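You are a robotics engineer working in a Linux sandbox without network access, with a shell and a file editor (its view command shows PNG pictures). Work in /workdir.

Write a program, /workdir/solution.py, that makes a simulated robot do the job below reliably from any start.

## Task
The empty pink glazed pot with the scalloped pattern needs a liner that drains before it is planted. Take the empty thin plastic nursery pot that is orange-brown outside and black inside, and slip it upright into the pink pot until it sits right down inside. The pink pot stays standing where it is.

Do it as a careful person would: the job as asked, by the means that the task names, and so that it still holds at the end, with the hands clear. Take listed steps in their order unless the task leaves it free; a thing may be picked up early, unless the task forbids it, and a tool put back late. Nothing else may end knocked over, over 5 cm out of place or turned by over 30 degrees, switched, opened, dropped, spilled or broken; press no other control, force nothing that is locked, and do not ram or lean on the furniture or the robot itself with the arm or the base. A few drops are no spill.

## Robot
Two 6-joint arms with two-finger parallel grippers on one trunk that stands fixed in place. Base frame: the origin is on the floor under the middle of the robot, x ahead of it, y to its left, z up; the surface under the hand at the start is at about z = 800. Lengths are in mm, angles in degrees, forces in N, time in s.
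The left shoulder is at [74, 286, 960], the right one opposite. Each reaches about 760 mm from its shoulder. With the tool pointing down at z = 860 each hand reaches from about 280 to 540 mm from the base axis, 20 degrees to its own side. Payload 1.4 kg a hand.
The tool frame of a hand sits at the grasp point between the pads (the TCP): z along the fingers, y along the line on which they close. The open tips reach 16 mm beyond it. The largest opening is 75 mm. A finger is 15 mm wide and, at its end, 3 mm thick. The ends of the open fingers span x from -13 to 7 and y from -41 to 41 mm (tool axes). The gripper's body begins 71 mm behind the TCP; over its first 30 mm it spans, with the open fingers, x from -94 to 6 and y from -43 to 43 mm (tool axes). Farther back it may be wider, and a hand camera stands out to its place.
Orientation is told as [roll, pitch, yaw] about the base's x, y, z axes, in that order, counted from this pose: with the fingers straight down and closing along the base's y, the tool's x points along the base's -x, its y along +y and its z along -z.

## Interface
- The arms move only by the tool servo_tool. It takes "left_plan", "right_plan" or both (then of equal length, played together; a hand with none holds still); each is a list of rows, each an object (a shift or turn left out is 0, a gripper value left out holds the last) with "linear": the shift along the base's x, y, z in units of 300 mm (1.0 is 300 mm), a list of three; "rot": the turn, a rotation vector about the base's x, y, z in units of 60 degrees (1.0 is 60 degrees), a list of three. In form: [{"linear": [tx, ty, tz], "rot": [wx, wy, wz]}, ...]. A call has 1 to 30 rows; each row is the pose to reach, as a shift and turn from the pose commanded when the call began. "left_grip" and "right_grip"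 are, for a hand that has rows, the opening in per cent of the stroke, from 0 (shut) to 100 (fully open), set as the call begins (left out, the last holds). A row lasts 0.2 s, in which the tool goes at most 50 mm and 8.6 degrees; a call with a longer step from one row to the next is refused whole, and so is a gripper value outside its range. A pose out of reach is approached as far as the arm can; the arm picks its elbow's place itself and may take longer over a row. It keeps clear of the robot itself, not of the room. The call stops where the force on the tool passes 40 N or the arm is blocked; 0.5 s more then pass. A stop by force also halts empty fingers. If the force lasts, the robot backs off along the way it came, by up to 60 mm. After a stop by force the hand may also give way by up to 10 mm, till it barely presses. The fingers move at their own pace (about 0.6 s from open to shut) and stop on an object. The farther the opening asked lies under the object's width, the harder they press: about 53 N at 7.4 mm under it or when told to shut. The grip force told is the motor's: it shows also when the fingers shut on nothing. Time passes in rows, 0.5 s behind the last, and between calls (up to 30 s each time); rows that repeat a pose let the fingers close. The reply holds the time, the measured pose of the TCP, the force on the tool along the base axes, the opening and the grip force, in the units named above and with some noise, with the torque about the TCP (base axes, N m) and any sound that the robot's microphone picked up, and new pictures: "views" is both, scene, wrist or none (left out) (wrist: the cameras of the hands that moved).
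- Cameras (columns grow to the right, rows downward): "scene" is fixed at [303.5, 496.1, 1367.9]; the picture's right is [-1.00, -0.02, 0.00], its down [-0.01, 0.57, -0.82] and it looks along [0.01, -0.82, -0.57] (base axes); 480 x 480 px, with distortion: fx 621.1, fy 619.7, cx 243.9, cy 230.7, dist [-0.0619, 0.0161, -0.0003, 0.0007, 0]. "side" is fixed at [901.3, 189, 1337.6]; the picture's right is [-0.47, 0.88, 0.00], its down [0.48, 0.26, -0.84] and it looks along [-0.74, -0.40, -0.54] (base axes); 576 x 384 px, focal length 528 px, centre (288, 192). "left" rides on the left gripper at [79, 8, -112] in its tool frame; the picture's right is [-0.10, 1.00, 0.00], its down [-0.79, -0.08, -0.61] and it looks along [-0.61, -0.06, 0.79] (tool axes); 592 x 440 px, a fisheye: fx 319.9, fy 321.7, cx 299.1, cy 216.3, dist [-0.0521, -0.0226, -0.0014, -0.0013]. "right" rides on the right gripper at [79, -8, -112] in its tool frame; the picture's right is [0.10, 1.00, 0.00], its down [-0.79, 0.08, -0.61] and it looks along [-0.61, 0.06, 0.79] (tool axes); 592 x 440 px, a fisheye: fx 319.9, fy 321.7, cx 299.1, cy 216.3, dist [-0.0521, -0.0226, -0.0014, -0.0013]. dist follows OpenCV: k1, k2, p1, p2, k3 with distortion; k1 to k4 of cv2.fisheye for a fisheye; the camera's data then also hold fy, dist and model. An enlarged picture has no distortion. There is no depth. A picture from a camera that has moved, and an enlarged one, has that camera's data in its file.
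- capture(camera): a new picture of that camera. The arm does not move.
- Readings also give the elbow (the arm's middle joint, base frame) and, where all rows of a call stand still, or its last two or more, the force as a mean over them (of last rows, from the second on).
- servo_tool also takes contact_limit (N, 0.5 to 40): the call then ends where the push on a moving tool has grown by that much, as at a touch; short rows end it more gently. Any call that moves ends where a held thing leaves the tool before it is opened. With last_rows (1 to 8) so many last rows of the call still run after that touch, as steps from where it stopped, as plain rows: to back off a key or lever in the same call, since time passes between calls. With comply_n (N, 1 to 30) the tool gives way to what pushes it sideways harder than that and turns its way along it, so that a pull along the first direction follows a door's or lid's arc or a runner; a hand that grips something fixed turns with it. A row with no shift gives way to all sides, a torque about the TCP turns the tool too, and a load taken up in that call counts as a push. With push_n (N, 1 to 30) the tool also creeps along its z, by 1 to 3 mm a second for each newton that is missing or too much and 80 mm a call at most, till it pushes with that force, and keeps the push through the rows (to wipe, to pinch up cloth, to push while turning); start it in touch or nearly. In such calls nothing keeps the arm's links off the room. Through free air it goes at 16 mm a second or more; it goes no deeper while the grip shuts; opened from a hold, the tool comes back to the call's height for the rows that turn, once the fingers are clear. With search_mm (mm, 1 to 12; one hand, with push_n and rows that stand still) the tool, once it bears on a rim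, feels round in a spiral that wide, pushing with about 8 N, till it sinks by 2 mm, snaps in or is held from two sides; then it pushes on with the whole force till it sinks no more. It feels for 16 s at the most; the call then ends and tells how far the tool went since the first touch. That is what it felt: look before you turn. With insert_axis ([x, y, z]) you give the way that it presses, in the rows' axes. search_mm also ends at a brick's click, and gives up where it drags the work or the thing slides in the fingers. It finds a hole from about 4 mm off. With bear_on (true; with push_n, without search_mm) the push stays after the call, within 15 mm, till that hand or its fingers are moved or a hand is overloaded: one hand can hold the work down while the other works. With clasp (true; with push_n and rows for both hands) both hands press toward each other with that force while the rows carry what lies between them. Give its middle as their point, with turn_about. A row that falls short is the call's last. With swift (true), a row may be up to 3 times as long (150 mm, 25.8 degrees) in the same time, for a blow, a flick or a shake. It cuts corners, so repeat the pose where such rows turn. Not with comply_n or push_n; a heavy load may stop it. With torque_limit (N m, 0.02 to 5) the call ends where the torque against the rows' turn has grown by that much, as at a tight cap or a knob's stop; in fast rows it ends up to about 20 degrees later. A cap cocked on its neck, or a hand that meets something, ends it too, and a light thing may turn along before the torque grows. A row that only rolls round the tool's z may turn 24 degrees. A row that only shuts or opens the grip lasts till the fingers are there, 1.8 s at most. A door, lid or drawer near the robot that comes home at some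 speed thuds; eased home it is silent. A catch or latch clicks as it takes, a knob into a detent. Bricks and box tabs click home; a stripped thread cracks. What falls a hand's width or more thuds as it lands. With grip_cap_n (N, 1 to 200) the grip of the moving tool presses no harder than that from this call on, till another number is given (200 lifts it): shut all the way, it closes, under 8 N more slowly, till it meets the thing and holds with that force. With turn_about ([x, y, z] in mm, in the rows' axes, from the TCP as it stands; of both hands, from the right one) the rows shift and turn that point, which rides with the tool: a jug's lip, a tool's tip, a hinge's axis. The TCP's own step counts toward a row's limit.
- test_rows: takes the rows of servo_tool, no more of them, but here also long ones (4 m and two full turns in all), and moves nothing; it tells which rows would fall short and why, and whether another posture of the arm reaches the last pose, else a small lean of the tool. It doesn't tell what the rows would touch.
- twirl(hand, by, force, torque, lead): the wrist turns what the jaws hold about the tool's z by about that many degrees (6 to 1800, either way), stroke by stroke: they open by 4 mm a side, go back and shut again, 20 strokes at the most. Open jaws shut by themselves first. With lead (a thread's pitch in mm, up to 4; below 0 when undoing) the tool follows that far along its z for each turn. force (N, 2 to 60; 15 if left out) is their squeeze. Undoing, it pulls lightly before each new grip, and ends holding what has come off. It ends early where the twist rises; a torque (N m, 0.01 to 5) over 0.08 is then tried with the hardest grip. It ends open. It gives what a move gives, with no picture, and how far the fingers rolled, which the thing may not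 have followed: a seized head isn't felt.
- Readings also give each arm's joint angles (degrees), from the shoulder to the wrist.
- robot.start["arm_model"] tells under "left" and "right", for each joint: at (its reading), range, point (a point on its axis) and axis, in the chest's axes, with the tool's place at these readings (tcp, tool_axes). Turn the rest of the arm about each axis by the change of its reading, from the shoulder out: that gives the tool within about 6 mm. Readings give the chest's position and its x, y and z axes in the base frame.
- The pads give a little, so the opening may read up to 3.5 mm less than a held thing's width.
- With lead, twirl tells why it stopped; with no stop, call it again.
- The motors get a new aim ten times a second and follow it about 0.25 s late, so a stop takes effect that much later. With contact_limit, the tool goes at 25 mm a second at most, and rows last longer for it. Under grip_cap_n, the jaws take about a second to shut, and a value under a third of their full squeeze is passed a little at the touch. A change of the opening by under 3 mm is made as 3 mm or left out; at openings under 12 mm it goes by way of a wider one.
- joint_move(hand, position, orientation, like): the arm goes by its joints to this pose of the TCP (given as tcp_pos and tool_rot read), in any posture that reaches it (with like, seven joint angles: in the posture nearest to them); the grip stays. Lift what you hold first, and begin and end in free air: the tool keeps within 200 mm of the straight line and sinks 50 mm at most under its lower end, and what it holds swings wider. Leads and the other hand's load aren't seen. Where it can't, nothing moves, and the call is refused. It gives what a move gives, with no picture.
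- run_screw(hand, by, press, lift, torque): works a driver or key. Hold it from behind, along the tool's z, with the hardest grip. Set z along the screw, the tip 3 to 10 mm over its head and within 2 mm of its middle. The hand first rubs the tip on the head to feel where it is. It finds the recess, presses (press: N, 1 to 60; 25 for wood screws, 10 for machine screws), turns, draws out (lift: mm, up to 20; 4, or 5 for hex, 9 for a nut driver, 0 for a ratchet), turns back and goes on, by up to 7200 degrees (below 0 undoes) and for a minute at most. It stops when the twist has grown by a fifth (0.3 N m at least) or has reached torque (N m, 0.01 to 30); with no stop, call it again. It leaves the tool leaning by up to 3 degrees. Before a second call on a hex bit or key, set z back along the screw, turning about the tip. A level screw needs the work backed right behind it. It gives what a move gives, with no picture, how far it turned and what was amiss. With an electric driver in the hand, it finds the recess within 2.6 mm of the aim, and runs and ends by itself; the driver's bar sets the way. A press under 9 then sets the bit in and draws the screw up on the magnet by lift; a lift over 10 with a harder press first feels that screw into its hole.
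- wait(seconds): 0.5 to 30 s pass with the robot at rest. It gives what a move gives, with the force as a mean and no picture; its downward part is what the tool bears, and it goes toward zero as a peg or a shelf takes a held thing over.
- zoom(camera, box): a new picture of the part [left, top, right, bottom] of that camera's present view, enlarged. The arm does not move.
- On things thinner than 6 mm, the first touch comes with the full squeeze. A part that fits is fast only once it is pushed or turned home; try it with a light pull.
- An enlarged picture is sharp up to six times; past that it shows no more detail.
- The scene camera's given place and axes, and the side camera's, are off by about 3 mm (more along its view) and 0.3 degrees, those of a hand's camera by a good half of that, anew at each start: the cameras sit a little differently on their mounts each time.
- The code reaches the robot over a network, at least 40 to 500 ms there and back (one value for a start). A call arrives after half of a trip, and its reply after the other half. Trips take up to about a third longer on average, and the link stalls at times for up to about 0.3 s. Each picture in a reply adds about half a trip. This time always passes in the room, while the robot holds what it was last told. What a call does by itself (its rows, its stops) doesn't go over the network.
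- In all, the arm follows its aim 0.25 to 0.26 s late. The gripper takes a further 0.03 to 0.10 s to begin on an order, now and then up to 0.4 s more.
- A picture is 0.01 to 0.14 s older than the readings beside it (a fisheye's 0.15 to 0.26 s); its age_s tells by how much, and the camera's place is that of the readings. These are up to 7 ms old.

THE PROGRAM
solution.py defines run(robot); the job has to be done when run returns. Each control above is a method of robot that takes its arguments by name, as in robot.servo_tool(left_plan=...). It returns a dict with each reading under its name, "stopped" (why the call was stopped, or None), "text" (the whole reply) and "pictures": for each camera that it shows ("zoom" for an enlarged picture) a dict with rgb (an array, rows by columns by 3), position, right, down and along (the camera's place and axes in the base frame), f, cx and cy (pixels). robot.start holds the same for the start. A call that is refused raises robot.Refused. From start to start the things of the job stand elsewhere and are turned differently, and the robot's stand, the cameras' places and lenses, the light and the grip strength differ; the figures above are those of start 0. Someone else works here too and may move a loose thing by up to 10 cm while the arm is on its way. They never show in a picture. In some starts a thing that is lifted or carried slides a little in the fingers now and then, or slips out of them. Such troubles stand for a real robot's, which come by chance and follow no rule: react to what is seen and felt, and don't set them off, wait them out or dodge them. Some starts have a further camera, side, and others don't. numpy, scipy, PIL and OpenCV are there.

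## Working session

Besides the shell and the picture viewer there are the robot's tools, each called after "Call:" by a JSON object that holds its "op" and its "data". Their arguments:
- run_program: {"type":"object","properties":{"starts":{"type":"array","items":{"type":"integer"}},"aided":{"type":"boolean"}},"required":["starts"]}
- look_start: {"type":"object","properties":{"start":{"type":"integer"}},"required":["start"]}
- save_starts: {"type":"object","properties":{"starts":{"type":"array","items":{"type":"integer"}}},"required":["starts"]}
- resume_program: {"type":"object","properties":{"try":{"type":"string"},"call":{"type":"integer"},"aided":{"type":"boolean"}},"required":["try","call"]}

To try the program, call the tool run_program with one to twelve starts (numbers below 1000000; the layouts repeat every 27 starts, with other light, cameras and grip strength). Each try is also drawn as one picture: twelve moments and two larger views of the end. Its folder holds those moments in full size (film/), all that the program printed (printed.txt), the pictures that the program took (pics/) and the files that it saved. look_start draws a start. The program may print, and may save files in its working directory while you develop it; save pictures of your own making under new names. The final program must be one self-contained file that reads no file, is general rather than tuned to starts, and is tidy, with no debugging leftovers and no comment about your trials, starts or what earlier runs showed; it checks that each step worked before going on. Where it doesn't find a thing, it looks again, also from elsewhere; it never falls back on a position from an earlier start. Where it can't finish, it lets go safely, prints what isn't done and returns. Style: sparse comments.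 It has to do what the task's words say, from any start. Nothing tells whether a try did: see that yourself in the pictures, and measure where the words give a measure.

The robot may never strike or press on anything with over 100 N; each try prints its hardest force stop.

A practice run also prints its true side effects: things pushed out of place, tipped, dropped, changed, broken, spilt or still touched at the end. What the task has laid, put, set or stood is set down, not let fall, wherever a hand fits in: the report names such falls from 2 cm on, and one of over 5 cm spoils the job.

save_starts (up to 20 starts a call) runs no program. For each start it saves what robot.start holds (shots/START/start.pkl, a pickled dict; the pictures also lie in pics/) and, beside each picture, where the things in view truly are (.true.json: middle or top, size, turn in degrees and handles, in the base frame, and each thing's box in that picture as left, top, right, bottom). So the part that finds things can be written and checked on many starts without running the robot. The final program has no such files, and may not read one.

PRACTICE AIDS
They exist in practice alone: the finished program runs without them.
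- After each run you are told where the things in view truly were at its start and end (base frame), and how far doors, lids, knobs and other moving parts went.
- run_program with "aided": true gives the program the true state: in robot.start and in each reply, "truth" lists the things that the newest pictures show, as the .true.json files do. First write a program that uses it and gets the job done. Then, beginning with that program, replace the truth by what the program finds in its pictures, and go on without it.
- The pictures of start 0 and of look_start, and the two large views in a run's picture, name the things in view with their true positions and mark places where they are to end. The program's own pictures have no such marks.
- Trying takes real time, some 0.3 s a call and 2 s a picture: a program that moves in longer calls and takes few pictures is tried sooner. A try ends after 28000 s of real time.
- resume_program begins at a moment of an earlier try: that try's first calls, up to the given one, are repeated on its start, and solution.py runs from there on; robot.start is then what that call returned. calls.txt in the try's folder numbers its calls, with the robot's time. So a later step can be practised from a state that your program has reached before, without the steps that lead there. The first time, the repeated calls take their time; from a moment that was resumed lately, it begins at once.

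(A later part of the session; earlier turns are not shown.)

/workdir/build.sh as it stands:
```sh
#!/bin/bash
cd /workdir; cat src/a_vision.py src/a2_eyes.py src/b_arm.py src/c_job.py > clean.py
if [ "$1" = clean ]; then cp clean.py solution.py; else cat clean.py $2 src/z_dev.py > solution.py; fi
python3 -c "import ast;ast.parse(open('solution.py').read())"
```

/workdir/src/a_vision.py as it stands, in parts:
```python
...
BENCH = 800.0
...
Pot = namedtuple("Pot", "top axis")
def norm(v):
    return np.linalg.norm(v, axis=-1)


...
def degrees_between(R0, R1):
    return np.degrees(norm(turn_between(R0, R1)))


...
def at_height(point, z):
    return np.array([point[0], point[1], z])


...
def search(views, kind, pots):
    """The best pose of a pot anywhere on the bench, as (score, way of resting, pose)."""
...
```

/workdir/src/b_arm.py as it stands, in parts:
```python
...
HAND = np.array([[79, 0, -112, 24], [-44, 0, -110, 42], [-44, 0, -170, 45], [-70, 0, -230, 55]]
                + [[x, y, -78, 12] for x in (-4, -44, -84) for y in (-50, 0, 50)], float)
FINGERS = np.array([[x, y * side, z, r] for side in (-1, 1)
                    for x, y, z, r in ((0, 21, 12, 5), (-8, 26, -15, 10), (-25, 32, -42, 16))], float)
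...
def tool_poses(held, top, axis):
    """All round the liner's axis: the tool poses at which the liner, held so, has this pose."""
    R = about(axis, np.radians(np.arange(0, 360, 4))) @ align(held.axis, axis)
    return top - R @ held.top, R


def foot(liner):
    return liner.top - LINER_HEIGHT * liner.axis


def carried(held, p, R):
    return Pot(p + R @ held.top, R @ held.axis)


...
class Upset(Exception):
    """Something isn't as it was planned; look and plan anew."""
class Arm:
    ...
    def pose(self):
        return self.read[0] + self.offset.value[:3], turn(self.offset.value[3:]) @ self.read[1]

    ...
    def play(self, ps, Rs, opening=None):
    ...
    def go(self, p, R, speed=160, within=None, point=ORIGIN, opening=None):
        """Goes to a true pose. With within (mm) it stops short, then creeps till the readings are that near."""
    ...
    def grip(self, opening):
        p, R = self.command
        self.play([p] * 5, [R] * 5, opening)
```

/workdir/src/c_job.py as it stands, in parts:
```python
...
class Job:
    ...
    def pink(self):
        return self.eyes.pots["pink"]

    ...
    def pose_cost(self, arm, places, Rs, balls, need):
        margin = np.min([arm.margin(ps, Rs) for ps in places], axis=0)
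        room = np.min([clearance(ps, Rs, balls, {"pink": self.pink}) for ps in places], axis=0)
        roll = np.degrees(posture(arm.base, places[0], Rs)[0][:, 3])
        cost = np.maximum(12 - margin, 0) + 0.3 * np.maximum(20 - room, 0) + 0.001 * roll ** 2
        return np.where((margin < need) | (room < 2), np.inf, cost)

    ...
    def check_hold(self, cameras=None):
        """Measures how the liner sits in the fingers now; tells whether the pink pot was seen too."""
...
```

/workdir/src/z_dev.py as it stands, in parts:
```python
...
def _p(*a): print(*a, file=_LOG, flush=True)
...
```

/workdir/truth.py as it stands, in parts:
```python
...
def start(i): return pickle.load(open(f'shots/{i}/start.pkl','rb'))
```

```bash
cd /workdir && cat > inj_t.py <<'E'


_KINDS = __KINDS__
_S = {}
_init = Job.__init__
def _i(self, robot):
    import zlib
    rng = np.random.default_rng(zlib.crc32(repr((robot.start["left_joint angles"], robot.start["left_ft_force"], robot.start["right_ft_force"])).encode()) + __SEED__)
    _S.update(job=self, rng=rng, kind=_KINDS[rng.integers(len(_KINDS))], n=0, done=False)
    if "noside" in _S["kind"]:
        robot.start = dict(robot.start); robot.start["pictures"] = {k: v for k, v in robot.start["pictures"].items() if k != "side"}
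    _S["at"] = rng.integers(0, 4)
    _p("INJ", _S["kind"], _S["at"])
    _init(self, robot)
Job.__init__ = _i
def _shift(job, kind):
    rng = _S["rng"]
    while 1:
        a = rng.uniform(0, 6.28); d = rng.uniform(25, 100) * np.array([np.cos(a), np.sin(a), 0])
        other = job.eyes.pots["pink" if kind == "liner" else "liner"]
        if norm((job.eyes.pots[kind].top + d - other.top)[:2]) > 120 or _S["at"] == 3: break
    job.eyes.pots[kind] = Pot(job.eyes.pots[kind].top + d, job.eyes.pots[kind].axis); _p("INJ shift", kind, d); _S["done"] = True
_pu = Job.pick_up
def _pu2(self):
    if not _S["done"] and "liner" in _S["kind"]: _shift(self, "liner")
    if not _S["done"] and "pink" in _S["kind"] and _S["at"] == 0: _shift(self, "pink")
    _pu(self)
    if not _S["done"] and "topple" in _S["kind"]:
        _S["done"] = True; self.check_hold(); rng = _S["rng"]
        for _ in range(200):
            a = rng.uniform(0, 6.28); t = np.radians(rng.uniform(50, 75)); ax = np.array([np.cos(a) * np.sin(t), np.sin(a) * np.sin(t), np.cos(t)])
            mid = at_height(self.home, BENCH + 85); top = mid + 60 * ax
            ps, Rs = tool_poses(self.held, top, ax); c = self.pose_cost(self.arm, [ps], Rs, np.r_[HAND, FINGERS], 5) + 0.1 * degrees_between(self.arm.pose[1], Rs)
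            if c.min() < 25 and norm((top - self.pink.top)[:2]) > 150: break
        _p("INJ topple", ax); self.arm.go(ps[c.argmin()], Rs[c.argmin()], point=foot(self.held) / 2 + self.held.top / 2)
        self.arm.grip(45); self.arm.grip(0); self.eyes.pots["liner"] = carried(self.held, *self.arm.pose)
Job.pick_up = _pu2
_ca = Job.carry
def _ca2(self, *a, **k):
    _S["n"] += 1
    if not _S["done"] and "drop" in _S["kind"] and _S["n"] > _S["at"] % 3:
        _S["done"] = True; arm = self.arm; play = arm.play
        def cut(ps, Rs, opening=None):
            del arm.play
            m = int(_S["rng"].uniform(0.1, 0.9) * len(ps)); _p("INJ drop", m, len(ps))
            if m: play(ps[:m], Rs[:m])
            play(ps[m:m + 2], Rs[m:m + 2], 16); arm.grip(0)
            raise Upset("injected slip")
        arm.play = cut
    _ca(self, *a, **k)
    if not _S["done"] and "pink" in _S["kind"] and _S["n"] >= _S["at"]: _shift(self, "pink")
Job.carry = _ca2
E
cat > inj.sh <<'E'
#!/bin/bash
cd /workdir; sed "s/__KINDS__/$1/; s/__SEED__/${2:-0}/" inj_t.py > inj.py; ./build.sh dev inj.py
E
chmod +x inj.sh; ./inj.sh '["noside liner","noside pink"]'
cat > summ.py <<'E'
import sys,glob,re,numpy as np
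for d in sorted(glob.glob(f'runs/{sys.argv[1]}_*'),key=lambda s:int(s.split('start')[1])):
    L=open(d+'/dev.txt').read().split('\n')
    pin=[l[6]+l.split('lean')[1][:3] for l in L if l.startswith('PINCH')]
    held=[(float(l.split()[2]),np.array(l.split('axis [')[1].split(']')[0].split(),float)) for l in L if 'held depth' in l]
    w=[float(re.search(r' w (\S+)',l).group(1)) for l in L if ' w ' in l]
    es=[np.array(l.split(' e [')[1].split(']')[0].split(),float) for l in L if ' e [' in l and "'pink'" in l and "'liner'" in l]
    tr=[l for l in L if '| true' in l]
    z=[eval(l.split('| true ')[1].split(' t')[0])[2] for l in tr if 'check_hold' in l]
    F=[np.linalg.norm(eval(l.split(' F ')[1].split(' w ')[0])) for l in L if ' F [' in l]
    txt=set(l.split(' w ')[1].split(' ',2)[2][:150] for l in L if ' w ' in l and len(l.split(' w ')[1].split())>2)
    print(d[9:],' '.join(l[4:] for l in L if l.startswith('INJ')),pin,'dep %.0f..%.0f'%(min(h[0] for h in held),max(h[0] for h in held)) if held else '','ax %.0f'%max(np.linalg.norm(h[1]-held[0][1]) for h in held) if held else '','w %.1f'%min(w),'e %.1f'%max(np.linalg.norm(e) for e in es) if es else '','rel',z[-1:] ,'F %.0f'%max(F),txt or '')
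E
```

```text
(no output)
```

Call:
{"op": "run_program", "data": {"starts": [100,101,102,103,104,105,106,107], "aided": true}}

```text
start 100: the program ran to its end; ended at 57 s after 54 calls; force stops 0; side effects: none; picture: runs/008_start100/film.png
truly, at the start (base frame, mm): brown nursery pot middle [472.0, 22.0, 859.0], turned 148.0 degrees; pink pot top [439.0, 242.0, 808.0], turned 28.0 degrees; glazed pot middle [439.0, 242.0, 858.0], turned 28.0 degrees; cloth drawer middle [517.0, -383.0, 705.0], slid to 0.0 (shut 0.0, open 320.0); tool drawer middle [516.0, 150.0, 705.0], slid to 0.0 (shut 0.0, open 320.0); cocoon plant leaf middle [628.0, 72.0, 805.0], turned 40.0 degrees; pebble cup middle [675.0, -395.0, 838.0], turned -90.0 degrees; sprung prong of the tweezer spoon middle [665.0, 361.0, 805.0], turned to -0.0 degrees (shut 0.0, open 15.0); cocoon plant leaf middle [683.0, 141.0, 805.0], turned -70.0 degrees
truly, at the end (base frame, mm): brown nursery pot middle [439.0, 242.0, 867.0], turned 174.0 degrees; pink pot top [439.0, 242.0, 808.0], turned 28.0 degrees; glazed pot middle [439.0, 242.0, 858.0], turned 28.0 degrees; sprung prong of the tweezer spoon middle [665.0, 361.0, 805.0], turned to -0.0 degrees (shut 0.0, open 15.0); tool drawer middle [516.0, 150.0, 705.0], slid to 0.0 (shut 0.0, open 320.0); tweezer spoon middle [681.0, 385.0, 805.0], turned 70.0 degrees; cocoon plant leaf middle [628.0, 72.0, 805.0], turned 40.0 degrees; cocoon plant leaf middle [683.0, 141.0, 805.0], turned -70.0 degrees; cloth drawer middle [517.0, -383.0, 705.0], slid to 0.0 (shut 0.0, open 320.0); pebble cup middle [675.0, -395.0, 838.0], turned -90.0 degrees; cream glazed pot middle [675.0, -235.0, 858.0], turned -90.0 degrees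; cocoon plant leaf middle [672.0, -3.0, 805.0], turned -140.0 degrees
truly, parts that move: cloth drawer slides from 0 (shut) to 320 (open) mm: 0 at the start, 0 to 0 on the way, 0 at the end; tool drawer slides from 0 (shut) to 320 (open) mm: 0 at the start, 0 to 0 on the way, 0 at the end; sprung prong of the tweezer spoon turns from 0 (shut) to 15 (open) degrees: -0 at the start, -0 to -0 on the way, -0 at the end
Done: the nursery pot sits in the pink pot.

start 101: the program ran to its end; ended at 48 s after 54 calls; force stops 0; side effects: none; picture: runs/008_start101/film.png
truly, at the start (base frame, mm): brown nursery pot middle [393.0, -76.0, 859.0], turned 90.0 degrees; glazed pot middle [511.0, 217.0, 858.0], turned 158.0 degrees; shrivelled leaf middle [593.0, -82.0, 803.0], turned -55.0 degrees; cream glazed pot middle [625.0, -235.0, 858.0], turned -90.0 degrees; tool drawer middle [466.0, 150.0, 705.0], slid to 0.0 (shut 0.0, open 320.0); cocoon plant leaf middle [578.0, 72.0, 805.0], turned 40.0 degrees; cocoon plant leaf middle [622.0, -3.0, 805.0], turned -140.0 degrees; cloth drawer middle [467.0, -383.0, 705.0], slid to 0.0 (shut 0.0, open 320.0); pebble cup middle [625.0, -395.0, 838.0], turned -90.0 degrees; cocoon plant leaf middle [633.0, 141.0, 805.0], turned -70.0 degrees
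truly, at the end (base frame, mm): brown nursery pot middle [510.0, 218.0, 867.0], turned 128.0 degrees; glazed pot middle [511.0, 217.0, 858.0], turned 158.0 degrees; sprung prong of the tweezer spoon middle [615.0, 361.0, 805.0], turned to -0.0 degrees (shut 0.0, open 15.0); tweezer spoon middle [631.0, 385.0, 805.0], turned 70.0 degrees; cocoon plant leaf middle [633.0, 141.0, 805.0], turned -70.0 degrees; cocoon plant leaf middle [578.0, 72.0, 805.0], turned 40.0 degrees; tool drawer middle [466.0, 150.0, 705.0], slid to 0.0 (shut 0.0, open 320.0); pebble cup middle [625.0, -395.0, 838.0], turned -90.0 degrees; cloth drawer middle [467.0, -383.0, 705.0], slid to 0.0 (shut 0.0, open 320.0); fertiliser saucer middle [675.0, 540.0, 809.0], turned -90.0 degrees; cocoon plant leaf middle [622.0, -3.0, 805.0], turned -140.0 degrees; cream glazed pot middle [625.0, -235.0, 858.0], turned -90.0 degrees; pot saucer middle [625.0, -610.0, 810.0], turned -90.0 degrees; shrivelled leaf middle [593.0, -82.0, 803.0], turned -55.0 degrees
truly, parts that move: tool drawer slides from 0 (shut) to 320 (open) mm: 0 at the start, 0 to 0 on the way, 0 at the end; cloth drawer slides from 0 (shut) to 320 (open) mm: 0 at the start, 0 to 0 on the way, 0 at the end; sprung prong of the tweezer spoon turns from 0 (shut) to 15 (open) degrees: -0 at the start, -0 to -0 on the way, -0 at the end; dial turns from 0 (shut) to 355 (open) degrees: 0 at the start, 0 to 0 on the way, 0 at the end
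Done: the nursery pot sits in the pink pot.

start 102: the program ran to its end; ended at 67 s after 53 calls; force stops 0; side effects: none; picture: runs/008_start102/film.png
truly, at the start (base frame, mm): brown nursery pot middle [471.0, -124.0, 859.0], turned 21.0 degrees; glazed pot middle [388.0, 80.0, 858.0], turned -66.0 degrees; tool drawer middle [466.0, 100.0, 705.0], slid to 0.0 (shut 0.0, open 320.0); cocoon plant leaf middle [578.0, 22.0, 805.0], turned 40.0 degrees; shrivelled leaf middle [593.0, -132.0, 803.0], turned -55.0 degrees; cocoon plant leaf middle [633.0, 91.0, 805.0], turned -70.0 degrees; cream glazed pot middle [625.0, -285.0, 858.0], turned -90.0 degrees; cocoon plant leaf middle [622.0, -53.0, 805.0], turned -140.0 degrees; sprung prong of the tweezer spoon middle [615.0, 311.0, 805.0], turned to -0.0 degrees (shut 0.0, open 15.0); cloth drawer middle [467.0, -433.0, 705.0], slid to 0.0 (shut 0.0, open 320.0); tweezer spoon middle [631.0, 335.0, 805.0], turned 70.0 degrees
truly, at the end (base frame, mm): brown nursery pot middle [385.0, 80.0, 867.0], turned 41.0 degrees; glazed pot middle [388.0, 80.0, 858.0], turned -66.0 degrees; cocoon plant leaf middle [578.0, 22.0, 805.0], turned 40.0 degrees; tool drawer middle [466.0, 100.0, 705.0], slid to 0.0 (shut 0.0, open 320.0); cocoon plant leaf middle [633.0, 91.0, 805.0], turned -70.0 degrees; cocoon plant leaf middle [622.0, -53.0, 805.0], turned -140.0 degrees; sprung prong of the tweezer spoon middle [615.0, 311.0, 805.0], turned to -0.0 degrees (shut 0.0, open 15.0); tweezer spoon middle [631.0, 335.0, 805.0], turned 70.0 degrees; shrivelled leaf middle [593.0, -132.0, 803.0], turned -55.0 degrees; label drawer middle [467.0, 638.0, 705.0], slid to 0.0 (shut 0.0, open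 320.0); lid middle [650.0, 655.0, 894.0], turned -90.0 degrees; fertiliser saucer middle [675.0, 490.0, 809.0], turned -90.0 degrees; fertiliser jar middle [650.0, 655.0, 849.0], turned -90.0 degrees
truly, parts that move: tool drawer slides from 0 (shut) to 320 (open) mm: 0 at the start, 0 to 0 on the way, 0 at the end; sprung prong of the tweezer spoon turns from 0 (shut) to 15 (open) degrees: -0 at the start, -0 to -0 on the way, -0 at the end; cloth drawer slides from 0 (shut) to 320 (open) mm: 0 at the start, 0 to 0 on the way, 0 at the end; label drawer slides from 0 (shut) to 320 (open) mm: 0 at the start, 0 to 0 on the way, 0 at the end
Done: the nursery pot sits in the pink pot.

start 103: the program ran to its end; ended at 52 s after 55 calls; force stops 0; side effects: none; picture: runs/008_start103/film.png
truly, at the start (base frame, mm): brown nursery pot middle [416.0, -123.0, 859.0], turned 64.0 degrees; pink pot top [438.0, 183.0, 808.0], turned -35.0 degrees; glazed pot middle [438.0, 183.0, 858.0], turned -35.0 degrees; shrivelled leaf middle [593.0, -132.0, 803.0], turned -55.0 degrees; tool drawer middle [466.0, 100.0, 705.0], slid to 0.0 (shut 0.0, open 320.0); cream glazed pot middle [625.0, -285.0, 858.0], turned -90.0 degrees; cocoon plant leaf middle [578.0, 22.0, 805.0], turned 40.0 degrees; cocoon plant leaf middle [622.0, -53.0, 805.0], turned -140.0 degrees; cloth drawer middle [467.0, -433.0, 705.0], slid to 0.0 (shut 0.0, open 320.0); cocoon plant leaf middle [633.0, 91.0, 805.0], turned -70.0 degrees
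truly, at the end (base frame, mm): brown nursery pot middle [438.0, 185.0, 867.0], turned 109.0 degrees; glazed pot middle [438.0, 183.0, 858.0], turned -35.0 degrees; cocoon plant leaf middle [578.0, 22.0, 805.0], turned 40.0 degrees; tool drawer middle [466.0, 100.0, 705.0], slid to 0.0 (shut 0.0, open 320.0); cocoon plant leaf middle [633.0, 91.0, 805.0], turned -70.0 degrees; cloth drawer middle [467.0, -433.0, 705.0], slid to 0.0 (shut 0.0, open 320.0); pebble cup middle [625.0, -445.0, 838.0], turned -90.0 degrees; sprung prong of the tweezer spoon middle [615.0, 311.0, 805.0], turned to -0.0 degrees (shut 0.0, open 15.0); cream glazed pot middle [625.0, -285.0, 858.0], turned -90.0 degrees; cocoon plant leaf middle [622.0, -53.0, 805.0], turned -140.0 degrees; tweezer spoon middle [631.0, 335.0, 805.0], turned 70.0 degrees; shrivelled leaf middle [593.0, -132.0, 803.0], turned -55.0 degrees; pot saucer middle [625.0, -660.0, 810.0], turned -90.0 degrees
truly, parts that move: tool drawer slides from 0 (shut) to 320 (open) mm: 0 at the start, 0 to 0 on the way, 0 at the end; cloth drawer slides from 0 (shut) to 320 (open) mm: 0 at the start, 0 to 0 on the way, 0 at the end; sprung prong of the tweezer spoon turns from 0 (shut) to 15 (open) degrees: -0 at the start, -0 to -0 on the way, -0 at the end
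Done: the nursery pot sits in the pink pot.

start 104: the program ran to its end; ended at 66 s after 53 calls; force stops 0; side effects: none; picture: runs/008_start104/film.png
truly, at the start (base frame, mm): brown nursery pot middle [366.0, -20.0, 859.0], turned 42.0 degrees; pink pot top [385.0, 155.0, 808.0], turned 108.0 degrees; glazed pot middle [385.0, 155.0, 858.0], turned 108.0 degrees; tool drawer middle [466.0, 100.0, 705.0], slid to 0.0 (shut 0.0, open 320.0); sprung prong of the tweezer spoon middle [615.0, 311.0, 805.0], turned to -0.0 degrees (shut 0.0, open 15.0); cocoon plant leaf middle [578.0, 23.0, 805.0], turned 40.0 degrees; cocoon plant leaf middle [633.0, 91.0, 805.0], turned -70.0 degrees; tweezer spoon middle [631.0, 335.0, 805.0], turned 70.0 degrees; shrivelled leaf middle [593.0, -132.0, 803.0], turned -55.0 degrees; cocoon plant leaf middle [622.0, -53.0, 805.0], turned -140.0 degrees; cream glazed pot middle [625.0, -285.0, 858.0], turned -90.0 degrees
truly, at the end (base frame, mm): brown nursery pot middle [386.0, 155.0, 867.0], turned 61.0 degrees; pink pot top [385.0, 155.0, 808.0], turned 108.0 degrees; glazed pot middle [385.0, 155.0, 858.0], turned 108.0 degrees; cocoon plant leaf middle [578.0, 23.0, 805.0], turned 40.0 degrees; tool drawer middle [466.0, 100.0, 705.0], slid to 0.0 (shut 0.0, open 320.0); pebble cup middle [625.0, -445.0, 838.0], turned -90.0 degrees; cloth drawer middle [467.0, -433.0, 705.0], slid to 0.0 (shut 0.0, open 320.0); cocoon plant leaf middle [633.0, 91.0, 805.0], turned -70.0 degrees; cream glazed pot middle [625.0, -285.0, 858.0], turned -90.0 degrees; sprung prong of the tweezer spoon middle [615.0, 311.0, 805.0], turned to -0.0 degrees (shut 0.0, open 15.0); cocoon plant leaf middle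 [622.0, -53.0, 805.0], turned -140.0 degrees; shrivelled leaf middle [593.0, -132.0, 803.0], turned -55.0 degrees; tweezer spoon middle [631.0, 335.0, 805.0], turned 70.0 degrees; pot saucer middle [625.0, -660.0, 810.0], turned -90.0 degrees
truly, parts that move: tool drawer slides from 0 (shut) to 320 (open) mm: 0 at the start, 0 to 0 on the way, 0 at the end; sprung prong of the tweezer spoon turns from 0 (shut) to 15 (open) degrees: -0 at the start, -0 to -0 on the way, -0 at the end; cloth drawer slides from 0 (shut) to 320 (open) mm: 0 at the start, 0 to 0 on the way, 0 at the end
Done: the nursery pot sits in the pink pot.

start 105: the program ran to its end; ended at 63 s after 63 calls; force stops 0; side effects: none; picture: runs/008_start105/film.png
truly, at the start (base frame, mm): brown nursery pot middle [457.0, -150.0, 859.0], turned -99.0 degrees; glazed pot middle [415.0, 15.0, 858.0], turned 12.0 degrees; tool drawer middle [466.0, 50.0, 705.0], slid to 0.0 (shut 0.0, open 320.0); cocoon plant leaf middle [578.0, -28.0, 805.0], turned 40.0 degrees; shrivelled leaf middle [593.0, -182.0, 803.0], turned -55.0 degrees; cocoon plant leaf middle [633.0, 41.0, 805.0], turned -70.0 degrees; cocoon plant leaf middle [622.0, -103.0, 805.0], turned -140.0 degrees; cream glazed pot middle [625.0, -335.0, 858.0], turned -90.0 degrees
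truly, at the end (base frame, mm): brown nursery pot middle [412.0, 12.0, 867.0], turned -73.0 degrees; glazed pot middle [415.0, 15.0, 858.0], turned 12.0 degrees; cocoon plant leaf middle [578.0, -28.0, 805.0], turned 40.0 degrees; cocoon plant leaf middle [622.0, -103.0, 805.0], turned -140.0 degrees; shrivelled leaf middle [593.0, -182.0, 803.0], turned -55.0 degrees; cocoon plant leaf middle [633.0, 41.0, 805.0], turned -70.0 degrees; tool drawer middle [466.0, 50.0, 705.0], slid to 0.0 (shut 0.0, open 320.0); cream glazed pot middle [625.0, -335.0, 858.0], turned -90.0 degrees; lid middle [650.0, 605.0, 894.0], turned -90.0 degrees; sprung prong of the tweezer spoon middle [615.0, 261.0, 805.0], turned to -0.0 degrees (shut 0.0, open 15.0); tweezer spoon middle [631.0, 285.0, 805.0], turned 70.0 degrees; fertiliser saucer middle [675.0, 440.0, 809.0], turned -90.0 degrees; fertiliser jar middle [650.0, 605.0, 849.0], turned -90.0 degrees
truly, parts that move: tool drawer slides from 0 (shut) to 320 (open) mm: 0 at the start, 0 to 0 on the way, 0 at the end; label drawer slides from 0 (shut) to 320 (open) mm: 0 at the start, 0 to 0 on the way, 0 at the end; sprung prong of the tweezer spoon turns from 0 (shut) to 15 (open) degrees: -0 at the start, -0 to -0 on the way, -0 at the end; cloth drawer slides from 0 (shut) to 320 (open) mm: 0 at the start, 0 to 0 on the way, 0 at the end
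Starting afresh: the nursery pot has moved
Done: the nursery pot sits in the pink pot.

start 106: the program ran to its end; ended at 49 s after 54 calls; force stops 0; side effects: none; picture: runs/008_start106/film.png
truly, at the start (base frame, mm): brown nursery pot middle [355.0, -110.0, 859.0], turned -126.0 degrees; glazed pot middle [379.0, 178.0, 858.0], turned -8.0 degrees; shrivelled leaf middle [543.0, -132.0, 803.0], turned -55.0 degrees; cocoon plant leaf middle [528.0, 22.0, 805.0], turned 40.0 degrees; tool drawer middle [416.0, 100.0, 705.0], slid to 0.0 (shut 0.0, open 320.0); cream glazed pot middle [575.0, -285.0, 858.0], turned -90.0 degrees; cocoon plant leaf middle [583.0, 91.0, 805.0], turned -70.0 degrees; cocoon plant leaf middle [572.0, -53.0, 805.0], turned -140.0 degrees; sprung prong of the tweezer spoon middle [565.0, 311.0, 805.0], turned to -0.0 degrees (shut 0.0, open 15.0); tweezer spoon middle [581.0, 335.0, 805.0], turned 70.0 degrees; cloth drawer middle [417.0, -433.0, 705.0], slid to 0.0 (shut 0.0, open 320.0); pebble cup middle [575.0, -445.0, 838.0], turned -90.0 degrees
truly, at the end (base frame, mm): brown nursery pot middle [378.0, 179.0, 867.0], turned -96.0 degrees; pink pot top [379.0, 178.0, 808.0], turned -8.0 degrees; glazed pot middle [379.0, 178.0, 858.0], turned -8.0 degrees; pebble cup middle [575.0, -445.0, 838.0], turned -90.0 degrees; cocoon plant leaf middle [528.0, 22.0, 805.0], turned 40.0 degrees; cream glazed pot middle [575.0, -285.0, 858.0], turned -90.0 degrees; tool drawer middle [416.0, 100.0, 705.0], slid to 0.0 (shut 0.0, open 320.0); cloth drawer middle [417.0, -433.0, 705.0], slid to 0.0 (shut 0.0, open 320.0); cocoon plant leaf middle [583.0, 91.0, 805.0], turned -70.0 degrees; sprung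 prong of the tweezer spoon middle [565.0, 311.0, 805.0], turned to -0.0 degrees (shut 0.0, open 15.0); cocoon plant leaf middle [572.0, -53.0, 805.0], turned -140.0 degrees; tweezer spoon middle [581.0, 335.0, 805.0], turned 70.0 degrees; shrivelled leaf middle [543.0, -132.0, 803.0], turned -55.0 degrees; pot saucer middle [575.0, -660.0, 810.0], turned -90.0 degrees; moisture meter middle [675.0, -618.0, 813.0], turned -90.0 degrees
truly, parts that move: tool drawer slides from 0 (shut) to 320 (open) mm: 0 at the start, 0 to 0 on the way, 0 at the end; sprung prong of the tweezer spoon turns from 0 (shut) to 15 (open) degrees: -0 at the start, -0 to -0 on the way, -0 at the end; cloth drawer slides from 0 (shut) to 320 (open) mm: 0 at the start, 0 to 0 on the way, 0 at the end
Done: the nursery pot sits in the pink pot.

start 107: the program ran to its end; ended at 68 s after 70 calls; force stops 0; side effects: none; picture: runs/008_start107/film.png
truly, at the start (base frame, mm): brown nursery pot middle [484.0, -127.0, 859.0], turned -159.0 degrees; glazed pot middle [418.0, 128.0, 858.0], turned -133.0 degrees; tool drawer middle [516.0, 100.0, 705.0], slid to 0.0 (shut 0.0, open 320.0); shrivelled leaf middle [643.0, -132.0, 803.0], turned -55.0 degrees; cocoon plant leaf middle [628.0, 22.0, 805.0], turned 40.0 degrees; cream glazed pot middle [675.0, -285.0, 858.0], turned -90.0 degrees; cocoon plant leaf middle [672.0, -53.0, 805.0], turned -140.0 degrees
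truly, at the end (base frame, mm): brown nursery pot middle [418.0, 128.0, 867.0], turned -124.0 degrees; glazed pot middle [418.0, 128.0, 858.0], turned -133.0 degrees; tool drawer middle [516.0, 100.0, 705.0], slid to 0.0 (shut 0.0, open 320.0); cocoon plant leaf middle [628.0, 22.0, 805.0], turned 40.0 degrees; cloth drawer middle [517.0, -433.0, 705.0], slid to 0.0 (shut 0.0, open 320.0); cocoon plant leaf middle [683.0, 91.0, 805.0], turned -70.0 degrees; pebble cup middle [675.0, -445.0, 838.0], turned -90.0 degrees; cocoon plant leaf middle [672.0, -53.0, 805.0], turned -140.0 degrees; cream glazed pot middle [675.0, -285.0, 858.0], turned -90.0 degrees; sprung prong of the tweezer spoon middle [665.0, 311.0, 805.0], turned to -0.0 degrees (shut 0.0, open 15.0); shrivelled leaf middle [643.0, -132.0, 803.0], turned -55.0 degrees
truly, parts that move: tool drawer slides from 0 (shut) to 320 (open) mm: 0 at the start, 0 to 0 on the way, 0 at the end; cloth drawer slides from 0 (shut) to 320 (open) mm: 0 at the start, 0 to 0 on the way, 0 at the end; sprung prong of the tweezer spoon turns from 0 (shut) to 15 (open) degrees: -0 at the start, -0 to -0 on the way, -0 at the end; label drawer slides from 0 (shut) to 320 (open) mm: 0 at the start, 0 to 0 on the way, 0 at the end
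Starting afresh: the nursery pot has moved
Done: the nursery pot sits in the pink pot.
```

```bash
cd /workdir && python3 summ.py 008; cat runs/008_*/dev.txt | grep -o "lk .*" | python3 -c "
import sys,re
v=[(min(map(float,x[2:].split(','))),x[0]) for l in sys.stdin for x in l.split()[1:]]
print(sorted(v)[:25])"; ./inj.sh '["drop"]'
```

```text
start100 noside pink 0 shift pink [-66.3 -45.5   0. ] ['l 30'] dep 18..19 ax 0 w 8.4 e 1.8 rel [882.0] F 7 
start101 noside pink 0 shift pink [ 95.2 -10.3   0. ] ['l 35'] dep 14..16 ax 15 w 6.3 e 6.4 rel [879.0] F 6 
start102 noside pink 2 shift pink [26.6 21.3  0. ] ['r 35'] dep 20..20 ax 3 w 7.0 e 3.4 rel [882.0] F 10 
start103 noside pink 0 shift pink [46.  62.1  0. ] ['l 30'] dep 20..21 ax 1 w 6.3 e 3.5 rel [883.0] F 7 
start104 noside pink 0 shift pink [18.2 66.3  0. ] ['l 30'] dep 17..17 ax 0 w 8.6 e 3.1 rel [879.0] F 7 
start105 noside liner 1 shift liner [-52.7 -24.5   0. ] ['r 30', 'r 30'] dep 20..20 ax 1 w 7.6 e 5.6 rel [884.0] F 7 
start106 noside pink 0 shift pink [-68.8  -0.2   0. ] ['l 30'] dep 18..18 ax 0 w 8.3 e 3.5 rel [880.0] F 6 
start107 noside liner 0 shift liner [-58.   41.2   0. ] ['l 30', 'l 40'] dep 18..18 ax 1 w 9.0 e 3.1 rel [881.0] F 7 
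[(-0.2, 'l'), (-0.2, 'p'), (-0.2, 'p'), (-0.1, 'l'), (-0.1, 'p'), (0.0, 'l'), (0.0, 'p'), (0.0, 'p'), (0.0, 'p'), (0.0, 'p'), (-0.0, 'p'), (0.0, 'p'), (0.0, 'p'), (0.0, 'p'), (0.0, 'p'), (0.0, 'p'), (0.0, 'p'), (-0.0, 'p'), (-0.0, 'p'), (0.0, 'p'), (0.0, 'p'), (0.0, 'p'), (0.0, 'p'), (0.0, 'p'), (0.0, 'p')]
```

Call:
{"op": "run_program", "data": {"starts": [110,111,112,113,114,115,116,117], "aided": true}}

```text
start 110: the program ran to its end; ended at 97 s after 105 calls; force stops 0; side effects: none; picture: runs/009_start110/film.png
truly, at the start (base frame, mm): brown nursery pot middle [379.0, -129.0, 859.0], turned -129.0 degrees; pink pot top [424.0, 52.0, 808.0], turned 94.0 degrees; glazed pot middle [424.0, 52.0, 858.0], turned 94.0 degrees; tool drawer middle [466.0, 50.0, 705.0], slid to 0.0 (shut 0.0, open 320.0); cocoon plant leaf middle [578.0, -27.0, 805.0], turned 40.0 degrees; shrivelled leaf middle [593.0, -182.0, 803.0], turned -55.0 degrees; cocoon plant leaf middle [622.0, -103.0, 805.0], turned -140.0 degrees; cocoon plant leaf middle [633.0, 41.0, 805.0], turned -70.0 degrees; cream glazed pot middle [625.0, -335.0, 858.0], turned -90.0 degrees; sprung prong of the tweezer spoon middle [615.0, 261.0, 805.0], turned to -0.0 degrees (shut 0.0, open 15.0)
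truly, at the end (base frame, mm): brown nursery pot middle [424.0, 53.0, 867.0], turned -126.0 degrees; pink pot top [424.0, 52.0, 808.0], turned 93.0 degrees; glazed pot middle [424.0, 52.0, 858.0], turned 93.0 degrees; cocoon plant leaf middle [578.0, -27.0, 805.0], turned 40.0 degrees; cocoon plant leaf middle [633.0, 41.0, 805.0], turned -70.0 degrees; tool drawer middle [466.0, 50.0, 705.0], slid to 0.0 (shut 0.0, open 320.0); sprung prong of the tweezer spoon middle [615.0, 261.0, 805.0], turned to -0.0 degrees (shut 0.0, open 15.0); tweezer spoon middle [631.0, 285.0, 805.0], turned 70.0 degrees; cocoon plant leaf middle [622.0, -103.0, 805.0], turned -140.0 degrees; cloth drawer middle [467.0, -483.0, 705.0], slid to 0.0 (shut 0.0, open 320.0); pebble cup middle [625.0, -495.0, 838.0], turned -90.0 degrees; cream glazed pot middle [625.0, -335.0, 858.0], turned -90.0 degrees; shrivelled leaf middle [593.0, -182.0, 803.0], turned -55.0 degrees
truly, parts that move: tool drawer slides from 0 (shut) to 320 (open) mm: 0 at the start, 0 to 0 on the way, 0 at the end; sprung prong of the tweezer spoon turns from 0 (shut) to 15 (open) degrees: -0 at the start, -0 to -0 on the way, -0 at the end; cloth drawer slides from 0 (shut) to 320 (open) mm: 0 at the start, 0 to 0 on the way, 0 at the end; label drawer slides from 0 (shut) to 320 (open) mm: 0 at the start, 0 to 0 on the way, 0 at the end
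Starting afresh: injected slip
Done: the nursery pot sits in the pink pot.

start 111: the program ran to its end; ended at 103 s after 101 calls; force stops 0; side effects: none; picture: runs/009_start111/film.png
truly, at the start (base frame, mm): brown nursery pot middle [440.0, -36.0, 859.0], turned -92.0 degrees; pink pot top [396.0, 148.0, 808.0], turned -11.0 degrees; glazed pot middle [396.0, 148.0, 858.0], turned -11.0 degrees; cloth drawer middle [467.0, -433.0, 705.0], slid to 0.0 (shut 0.0, open 320.0); tool drawer middle [466.0, 100.0, 705.0], slid to 0.0 (shut 0.0, open 320.0); pebble cup middle [625.0, -445.0, 838.0], turned -90.0 degrees; cocoon plant leaf middle [578.0, 22.0, 805.0], turned 40.0 degrees; cream glazed pot middle [625.0, -285.0, 858.0], turned -90.0 degrees; cocoon plant leaf middle [633.0, 91.0, 805.0], turned -70.0 degrees
truly, at the end (base frame, mm): brown nursery pot middle [397.0, 149.0, 867.0], turned -60.0 degrees; glazed pot middle [396.0, 148.0, 858.0], turned -11.0 degrees; sprung prong of the tweezer spoon middle [615.0, 311.0, 805.0], turned to -0.0 degrees (shut 0.0, open 15.0); tool drawer middle [466.0, 100.0, 705.0], slid to 0.0 (shut 0.0, open 320.0); cocoon plant leaf middle [578.0, 22.0, 805.0], turned 40.0 degrees; cocoon plant leaf middle [633.0, 91.0, 805.0], turned -70.0 degrees; tweezer spoon middle [631.0, 335.0, 805.0], turned 70.0 degrees; pebble cup middle [625.0, -445.0, 838.0], turned -90.0 degrees; cloth drawer middle [467.0, -433.0, 705.0], slid to 0.0 (shut 0.0, open 320.0); cream glazed pot middle [625.0, -285.0, 858.0], turned -90.0 degrees; cocoon plant leaf middle [622.0, -53.0, 805.0], turned -140.0 degrees; pot saucer middle [625.0, -660.0, 810.0], turned -90.0 degrees
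truly, parts that move: cloth drawer slides from 0 (shut) to 320 (open) mm: 0 at the start, 0 to 0 on the way, 0 at the end; tool drawer slides from 0 (shut) to 320 (open) mm: 0 at the start, 0 to 0 on the way, 0 at the end; sprung prong of the tweezer spoon turns from 0 (shut) to 15 (open) degrees: -0 at the start, -0 to -0 on the way, -0 at the end; label drawer slides from 0 (shut) to 320 (open) mm: 0 at the start, 0 to 0 on the way, 0 at the end
Starting afresh: injected slip
Done: the nursery pot sits in the pink pot.

start 112: the program ran to its end; ended at 93 s after 110 calls; force stops 0; side effects: none; picture: runs/009_start112/film.png
truly, at the start (base frame, mm): brown nursery pot middle [444.0, -60.0, 859.0], turned 58.0 degrees; pink pot top [513.0, 189.0, 808.0], turned -12.0 degrees; glazed pot middle [513.0, 189.0, 858.0], turned -12.0 degrees; cocoon plant leaf middle [578.0, 72.0, 805.0], turned 40.0 degrees; tool drawer middle [466.0, 150.0, 705.0], slid to 0.0 (shut 0.0, open 320.0); cloth drawer middle [467.0, -383.0, 705.0], slid to 0.0 (shut 0.0, open 320.0); cocoon plant leaf middle [633.0, 141.0, 805.0], turned -70.0 degrees; cocoon plant leaf middle [622.0, -3.0, 805.0], turned -140.0 degrees; pebble cup middle [625.0, -395.0, 838.0], turned -90.0 degrees; shrivelled leaf middle [593.0, -82.0, 803.0], turned -55.0 degrees; sprung prong of the tweezer spoon middle [615.0, 361.0, 805.0], turned to -0.0 degrees (shut 0.0, open 15.0); pot saucer middle [625.0, -610.0, 810.0], turned -90.0 degrees; cream glazed pot middle [625.0, -235.0, 858.0], turned -90.0 degrees
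truly, at the end (base frame, mm): brown nursery pot middle [513.0, 190.0, 867.0], turned 64.0 degrees; pink pot top [513.0, 189.0, 808.0], turned -12.0 degrees; glazed pot middle [513.0, 189.0, 858.0], turned -12.0 degrees; sprung prong of the tweezer spoon middle [615.0, 361.0, 805.0], turned to -0.0 degrees (shut 0.0, open 15.0); cocoon plant leaf middle [633.0, 141.0, 805.0], turned -70.0 degrees; cocoon plant leaf middle [578.0, 72.0, 805.0], turned 40.0 degrees; tweezer spoon middle [631.0, 385.0, 805.0], turned 70.0 degrees; tool drawer middle [466.0, 150.0, 705.0], slid to 0.0 (shut 0.0, open 320.0); cocoon plant leaf middle [622.0, -3.0, 805.0], turned -140.0 degrees; pebble cup middle [625.0, -395.0, 838.0], turned -90.0 degrees; cloth drawer middle [467.0, -383.0, 705.0], slid to 0.0 (shut 0.0, open 320.0); fertiliser saucer middle [675.0, 540.0, 809.0], turned -90.0 degrees; cream glazed pot middle [625.0, -235.0, 858.0], turned -90.0 degrees; shrivelled leaf middle [593.0, -82.0, 803.0], turned -55.0 degrees; pot saucer middle [625.0, -610.0, 810.0], turned -90.0 degrees; oval glass dish middle [878.0, 149.0, 826.0], turned -110.0 degrees
truly, parts that move: tool drawer slides from 0 (shut) to 320 (open) mm: 0 at the start, 0 to 0 on the way, 0 at the end; cloth drawer slides from 0 (shut) to 320 (open) mm: 0 at the start, 0 to 0 on the way, 0 at the end; sprung prong of the tweezer spoon turns from 0 (shut) to 15 (open) degrees: -0 at the start, -0 to -0 on the way, -0 at the end; dial turns from 0 (shut) to 355 (open) degrees: 0 at the start, 0 to 0 on the way, 0 at the end; label drawer slides from 0 (shut) to 320 (open) mm: 0 at the start, 0 to 0 on the way, 0 at the end
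Starting afresh: injected slip
Done: the nursery pot sits in the pink pot.

start 113: the program ran to its end; ended at 43 s after 47 calls; force stops 0; side effects: none; picture: runs/009_start113/film.png
truly, at the start (base frame, mm): brown nursery pot middle [320.0, -77.0, 859.0], turned -33.0 degrees; pink pot top [446.0, 144.0, 808.0], turned -5.0 degrees; glazed pot middle [446.0, 144.0, 858.0], turned -5.0 degrees; cocoon plant leaf middle [528.0, 22.0, 805.0], turned 40.0 degrees; tool drawer middle [416.0, 100.0, 705.0], slid to 0.0 (shut 0.0, open 320.0); cocoon plant leaf middle [583.0, 91.0, 805.0], turned -70.0 degrees; shrivelled leaf middle [543.0, -132.0, 803.0], turned -55.0 degrees; sprung prong of the tweezer spoon middle [565.0, 311.0, 805.0], turned to -0.0 degrees (shut 0.0, open 15.0); cocoon plant leaf middle [572.0, -53.0, 805.0], turned -140.0 degrees; cream glazed pot middle [575.0, -285.0, 858.0], turned -90.0 degrees; tweezer spoon middle [581.0, 335.0, 805.0], turned 70.0 degrees
truly, at the end (base frame, mm): brown nursery pot middle [443.0, 146.0, 867.0], turned -27.0 degrees; pebble cup middle [575.0, -445.0, 838.0], turned -90.0 degrees; cream glazed pot middle [575.0, -285.0, 858.0], turned -90.0 degrees; cloth drawer middle [417.0, -433.0, 705.0], slid to 0.0 (shut 0.0, open 320.0); sprung prong of the tweezer spoon middle [565.0, 311.0, 805.0], turned to -0.0 degrees (shut 0.0, open 15.0); tweezer spoon middle [581.0, 335.0, 805.0], turned 70.0 degrees; glazed pot middle [446.0, 144.0, 858.0], turned -5.0 degrees; fertiliser saucer middle [625.0, 490.0, 809.0], turned -90.0 degrees; lid middle [600.0, 655.0, 894.0], turned -90.0 degrees; fertiliser jar middle [600.0, 655.0, 849.0], turned -90.0 degrees; label drawer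 middle [417.0, 638.0, 705.0], slid to 0.0 (shut 0.0, open 320.0); pot saucer middle [575.0, -660.0, 810.0], turned -90.0 degrees; moisture meter middle [675.0, -618.0, 813.0], turned -90.0 degrees; shrivelled leaf middle [543.0, -132.0, 803.0], turned -55.0 degrees
truly, parts that move: tool drawer slides from 0 (shut) to 320 (open) mm: 0 at the start, 0 to 0 on the way, 0 at the end; sprung prong of the tweezer spoon turns from 0 (shut) to 15 (open) degrees: -0 at the start, -0 to -0 on the way, -0 at the end; cloth drawer slides from 0 (shut) to 320 (open) mm: 0 at the start, 0 to 0 on the way, 0 at the end; label drawer slides from 0 (shut) to 320 (open) mm: 0 at the start, 0 to 0 on the way, 0 at the end
Starting afresh: injected slip
Done: the nursery pot sits in the pink pot.

start 114: the program ran to its end; ended at 150 s after 112 calls; force stops 0; side effects: none; picture: runs/009_start114/film.png
truly, at the start (base frame, mm): brown nursery pot middle [483.0, -98.0, 859.0], turned -53.0 degrees; pink pot top [520.0, 187.0, 808.0], turned 134.0 degrees; glazed pot middle [520.0, 187.0, 858.0], turned 134.0 degrees; cocoon plant leaf middle [628.0, -28.0, 805.0], turned 40.0 degrees; shrivelled leaf middle [643.0, -182.0, 803.0], turned -55.0 degrees; tool drawer middle [516.0, 50.0, 705.0], slid to 0.0 (shut 0.0, open 320.0); cocoon plant leaf middle [672.0, -103.0, 805.0], turned -140.0 degrees; cream glazed pot middle [675.0, -335.0, 858.0], turned -90.0 degrees
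truly, at the end (base frame, mm): brown nursery pot middle [519.0, 188.0, 867.0], turned -172.0 degrees; pink pot top [520.0, 187.0, 808.0], turned 134.0 degrees; glazed pot middle [520.0, 187.0, 858.0], turned 134.0 degrees; sprung prong of the tweezer spoon middle [665.0, 261.0, 805.0], turned to -0.0 degrees (shut 0.0, open 15.0); tweezer spoon middle [681.0, 285.0, 805.0], turned 70.0 degrees; cocoon plant leaf middle [683.0, 41.0, 805.0], turned -70.0 degrees; fertiliser saucer middle [725.0, 440.0, 809.0], turned -90.0 degrees; cocoon plant leaf middle [628.0, -28.0, 805.0], turned 40.0 degrees; tool drawer middle [516.0, 50.0, 705.0], slid to 0.0 (shut 0.0, open 320.0); cloth drawer middle [517.0, -483.0, 705.0], slid to 0.0 (shut 0.0, open 320.0); cream glazed pot middle [675.0, -335.0, 858.0], turned -90.0 degrees; pebble cup middle [675.0, -495.0, 838.0], turned -90.0 degrees; lid middle [700.0, 605.0, 894.0], turned -90.0 degrees; cocoon plant leaf middle [672.0, -103.0, 805.0], turned -140.0 degrees
truly, parts that move: tool drawer slides from 0 (shut) to 320 (open) mm: 0 at the start, 0 to 0 on the way, 0 at the end; cloth drawer slides from 0 (shut) to 320 (open) mm: 0 at the start, 0 to 0 on the way, 0 at the end; sprung prong of the tweezer spoon turns from 0 (shut) to 15 (open) degrees: -0 at the start, -0 to -0 on the way, -0 at the end; label drawer slides from 0 (shut) to 320 (open) mm: 0 at the start, 0 to 0 on the way, 0 at the end; kitchen scale tare button slides from 0 (shut) to 2 (open) mm: -0 at the start, -0 to -0 on the way, -0 at the end
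Starting afresh: injected slip
Done: the nursery pot sits in the pink pot.

start 115: the program ran to its end; ended at 91 s after 102 calls; force stops 0; side effects: none; picture: runs/009_start115/film.png
truly, at the start (base frame, mm): brown nursery pot middle [435.0, -46.0, 859.0], turned 178.0 degrees; glazed pot middle [477.0, 125.0, 858.0], turned 41.0 degrees; tool drawer middle [516.0, 100.0, 705.0], slid to 0.0 (shut 0.0, open 320.0); cloth drawer middle [517.0, -433.0, 705.0], slid to 0.0 (shut 0.0, open 320.0); cocoon plant leaf middle [628.0, 22.0, 805.0], turned 40.0 degrees; pebble cup middle [675.0, -445.0, 838.0], turned -90.0 degrees; cocoon plant leaf middle [683.0, 91.0, 805.0], turned -70.0 degrees
truly, at the end (base frame, mm): brown nursery pot middle [477.0, 125.0, 867.0], turned -162.0 degrees; glazed pot middle [477.0, 125.0, 858.0], turned 41.0 degrees; cocoon plant leaf middle [628.0, 22.0, 805.0], turned 40.0 degrees; tool drawer middle [516.0, 100.0, 705.0], slid to 0.0 (shut 0.0, open 320.0); cocoon plant leaf middle [683.0, 91.0, 805.0], turned -70.0 degrees; cocoon plant leaf middle [672.0, -53.0, 805.0], turned -140.0 degrees; shrivelled leaf middle [643.0, -132.0, 803.0], turned -55.0 degrees; cloth drawer middle [517.0, -433.0, 705.0], slid to 0.0 (shut 0.0, open 320.0); sprung prong of the tweezer spoon middle [665.0, 311.0, 805.0], turned to -0.0 degrees (shut 0.0, open 15.0); pebble cup middle [675.0, -445.0, 838.0], turned -90.0 degrees; cream glazed pot middle [675.0, -285.0, 858.0], turned -90.0 degrees; tweezer spoon middle [681.0, 335.0, 805.0], turned 70.0 degrees
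truly, parts that move: tool drawer slides from 0 (shut) to 320 (open) mm: 0 at the start, 0 to 0 on the way, 0 at the end; cloth drawer slides from 0 (shut) to 320 (open) mm: 0 at the start, 0 to 0 on the way, 0 at the end; sprung prong of the tweezer spoon turns from 0 (shut) to 15 (open) degrees: -0 at the start, -0 to -0 on the way, -0 at the end; label drawer slides from 0 (shut) to 320 (open) mm: 0 at the start, 0 to 0 on the way, 0 at the end
Starting afresh: injected slip
Done: the nursery pot sits in the pink pot.

start 116: the program ran to its end; ended at 94 s after 116 calls; force stops 0; side effects: none; picture: runs/009_start116/film.png
truly, at the start (base frame, mm): brown nursery pot middle [454.0, -67.0, 859.0], turned -53.0 degrees; pink pot top [460.0, 212.0, 808.0], turned -106.0 degrees; glazed pot middle [460.0, 212.0, 858.0], turned -106.0 degrees; tool drawer middle [516.0, 100.0, 705.0], slid to 0.0 (shut 0.0, open 320.0); cloth drawer middle [517.0, -433.0, 705.0], slid to 0.0 (shut 0.0, open 320.0); cocoon plant leaf middle [628.0, 22.0, 805.0], turned 40.0 degrees; cocoon plant leaf middle [683.0, 91.0, 805.0], turned -70.0 degrees; pebble cup middle [675.0, -445.0, 838.0], turned -90.0 degrees; sprung prong of the tweezer spoon middle [665.0, 311.0, 805.0], turned to -0.0 degrees (shut 0.0, open 15.0)
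truly, at the end (base frame, mm): brown nursery pot middle [460.0, 208.0, 867.0], turned -3.0 degrees; pink pot top [460.0, 212.0, 808.0], turned -106.0 degrees; glazed pot middle [460.0, 212.0, 858.0], turned -106.0 degrees; cocoon plant leaf middle [628.0, 22.0, 805.0], turned 40.0 degrees; tool drawer middle [516.0, 100.0, 705.0], slid to 0.0 (shut 0.0, open 320.0); cocoon plant leaf middle [683.0, 91.0, 805.0], turned -70.0 degrees; sprung prong of the tweezer spoon middle [665.0, 311.0, 805.0], turned to -0.0 degrees (shut 0.0, open 15.0); cloth drawer middle [517.0, -433.0, 705.0], slid to 0.0 (shut 0.0, open 320.0); cocoon plant leaf middle [672.0, -53.0, 805.0], turned -140.0 degrees; pebble cup middle [675.0, -445.0, 838.0], turned -90.0 degrees; tweezer spoon middle [681.0, 335.0, 805.0], turned 70.0 degrees; cream glazed pot middle [675.0, -285.0, 858.0], turned -90.0 degrees; shrivelled leaf middle [643.0, -132.0, 803.0], turned -55.0 degrees
truly, parts that move: tool drawer slides from 0 (shut) to 320 (open) mm: 0 at the start, 0 to 0 on the way, 0 at the end; cloth drawer slides from 0 (shut) to 320 (open) mm: 0 at the start, 0 to 0 on the way, 0 at the end; sprung prong of the tweezer spoon turns from 0 (shut) to 15 (open) degrees: -0 at the start, -0 to -0 on the way, -0 at the end; label drawer slides from 0 (shut) to 320 (open) mm: 0 at the start, 0 to 0 on the way, 0 at the end; kitchen scale tare button slides from 0 (shut) to 2 (open) mm: -0 at the start, -0 to -0 on the way, -0 at the end
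Starting afresh: injected slip
Done: the nursery pot sits in the pink pot.

start 117: the program ran to its end; ended at 131 s after 116 calls; force stops 0; side effects: none; picture: runs/009_start117/film.png
truly, at the start (base frame, mm): brown nursery pot middle [412.0, -76.0, 859.0], turned -85.0 degrees; pink pot top [529.0, 139.0, 808.0], turned 85.0 degrees; glazed pot middle [529.0, 139.0, 858.0], turned 85.0 degrees; shrivelled leaf middle [593.0, -132.0, 803.0], turned -55.0 degrees; tool drawer middle [466.0, 100.0, 705.0], slid to 0.0 (shut 0.0, open 320.0); cocoon plant leaf middle [578.0, 22.0, 805.0], turned 40.0 degrees; cream glazed pot middle [625.0, -285.0, 858.0], turned -90.0 degrees; cocoon plant leaf middle [622.0, -53.0, 805.0], turned -140.0 degrees; cocoon plant leaf middle [633.0, 91.0, 805.0], turned -70.0 degrees; cloth drawer middle [467.0, -433.0, 705.0], slid to 0.0 (shut 0.0, open 320.0)
truly, at the end (base frame, mm): brown nursery pot middle [527.0, 136.0, 867.0], turned -121.0 degrees; glazed pot middle [529.0, 139.0, 858.0], turned 85.0 degrees; cocoon plant leaf middle [578.0, 22.0, 805.0], turned 40.0 degrees; cocoon plant leaf middle [633.0, 91.0, 805.0], turned -70.0 degrees; cocoon plant leaf middle [622.0, -53.0, 805.0], turned -140.0 degrees; shrivelled leaf middle [593.0, -132.0, 803.0], turned -55.0 degrees; tool drawer middle [466.0, 100.0, 705.0], slid to 0.0 (shut 0.0, open 320.0); sprung prong of the tweezer spoon middle [615.0, 311.0, 805.0], turned to -0.0 degrees (shut 0.0, open 15.0); tweezer spoon middle [631.0, 335.0, 805.0], turned 70.0 degrees; oval glass dish middle [878.0, 99.0, 826.0], turned -110.0 degrees; large terracotta pot middle [808.0, -161.0, 849.0], turned -90.0 degrees; cream glazed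 pot middle [625.0, -285.0, 858.0], turned -90.0 degrees; lid middle [650.0, 655.0, 894.0], turned -90.0 degrees; fertiliser saucer middle [675.0, 490.0, 809.0], turned -90.0 degrees; fertiliser jar middle [650.0, 655.0, 849.0], turned -90.0 degrees
truly, parts that move: tool drawer slides from 0 (shut) to 320 (open) mm: 0 at the start, 0 to 0 on the way, 0 at the end; cloth drawer slides from 0 (shut) to 320 (open) mm: 0 at the start, 0 to 0 on the way, 0 at the end; sprung prong of the tweezer spoon turns from 0 (shut) to 15 (open) degrees: -0 at the start, -0 to -0 on the way, -0 at the end; label drawer slides from 0 (shut) to 320 (open) mm: 0 at the start, 0 to 0 on the way, 0 at the end
Starting afresh: injected slip
Done: the nursery pot sits in the pink pot.
```

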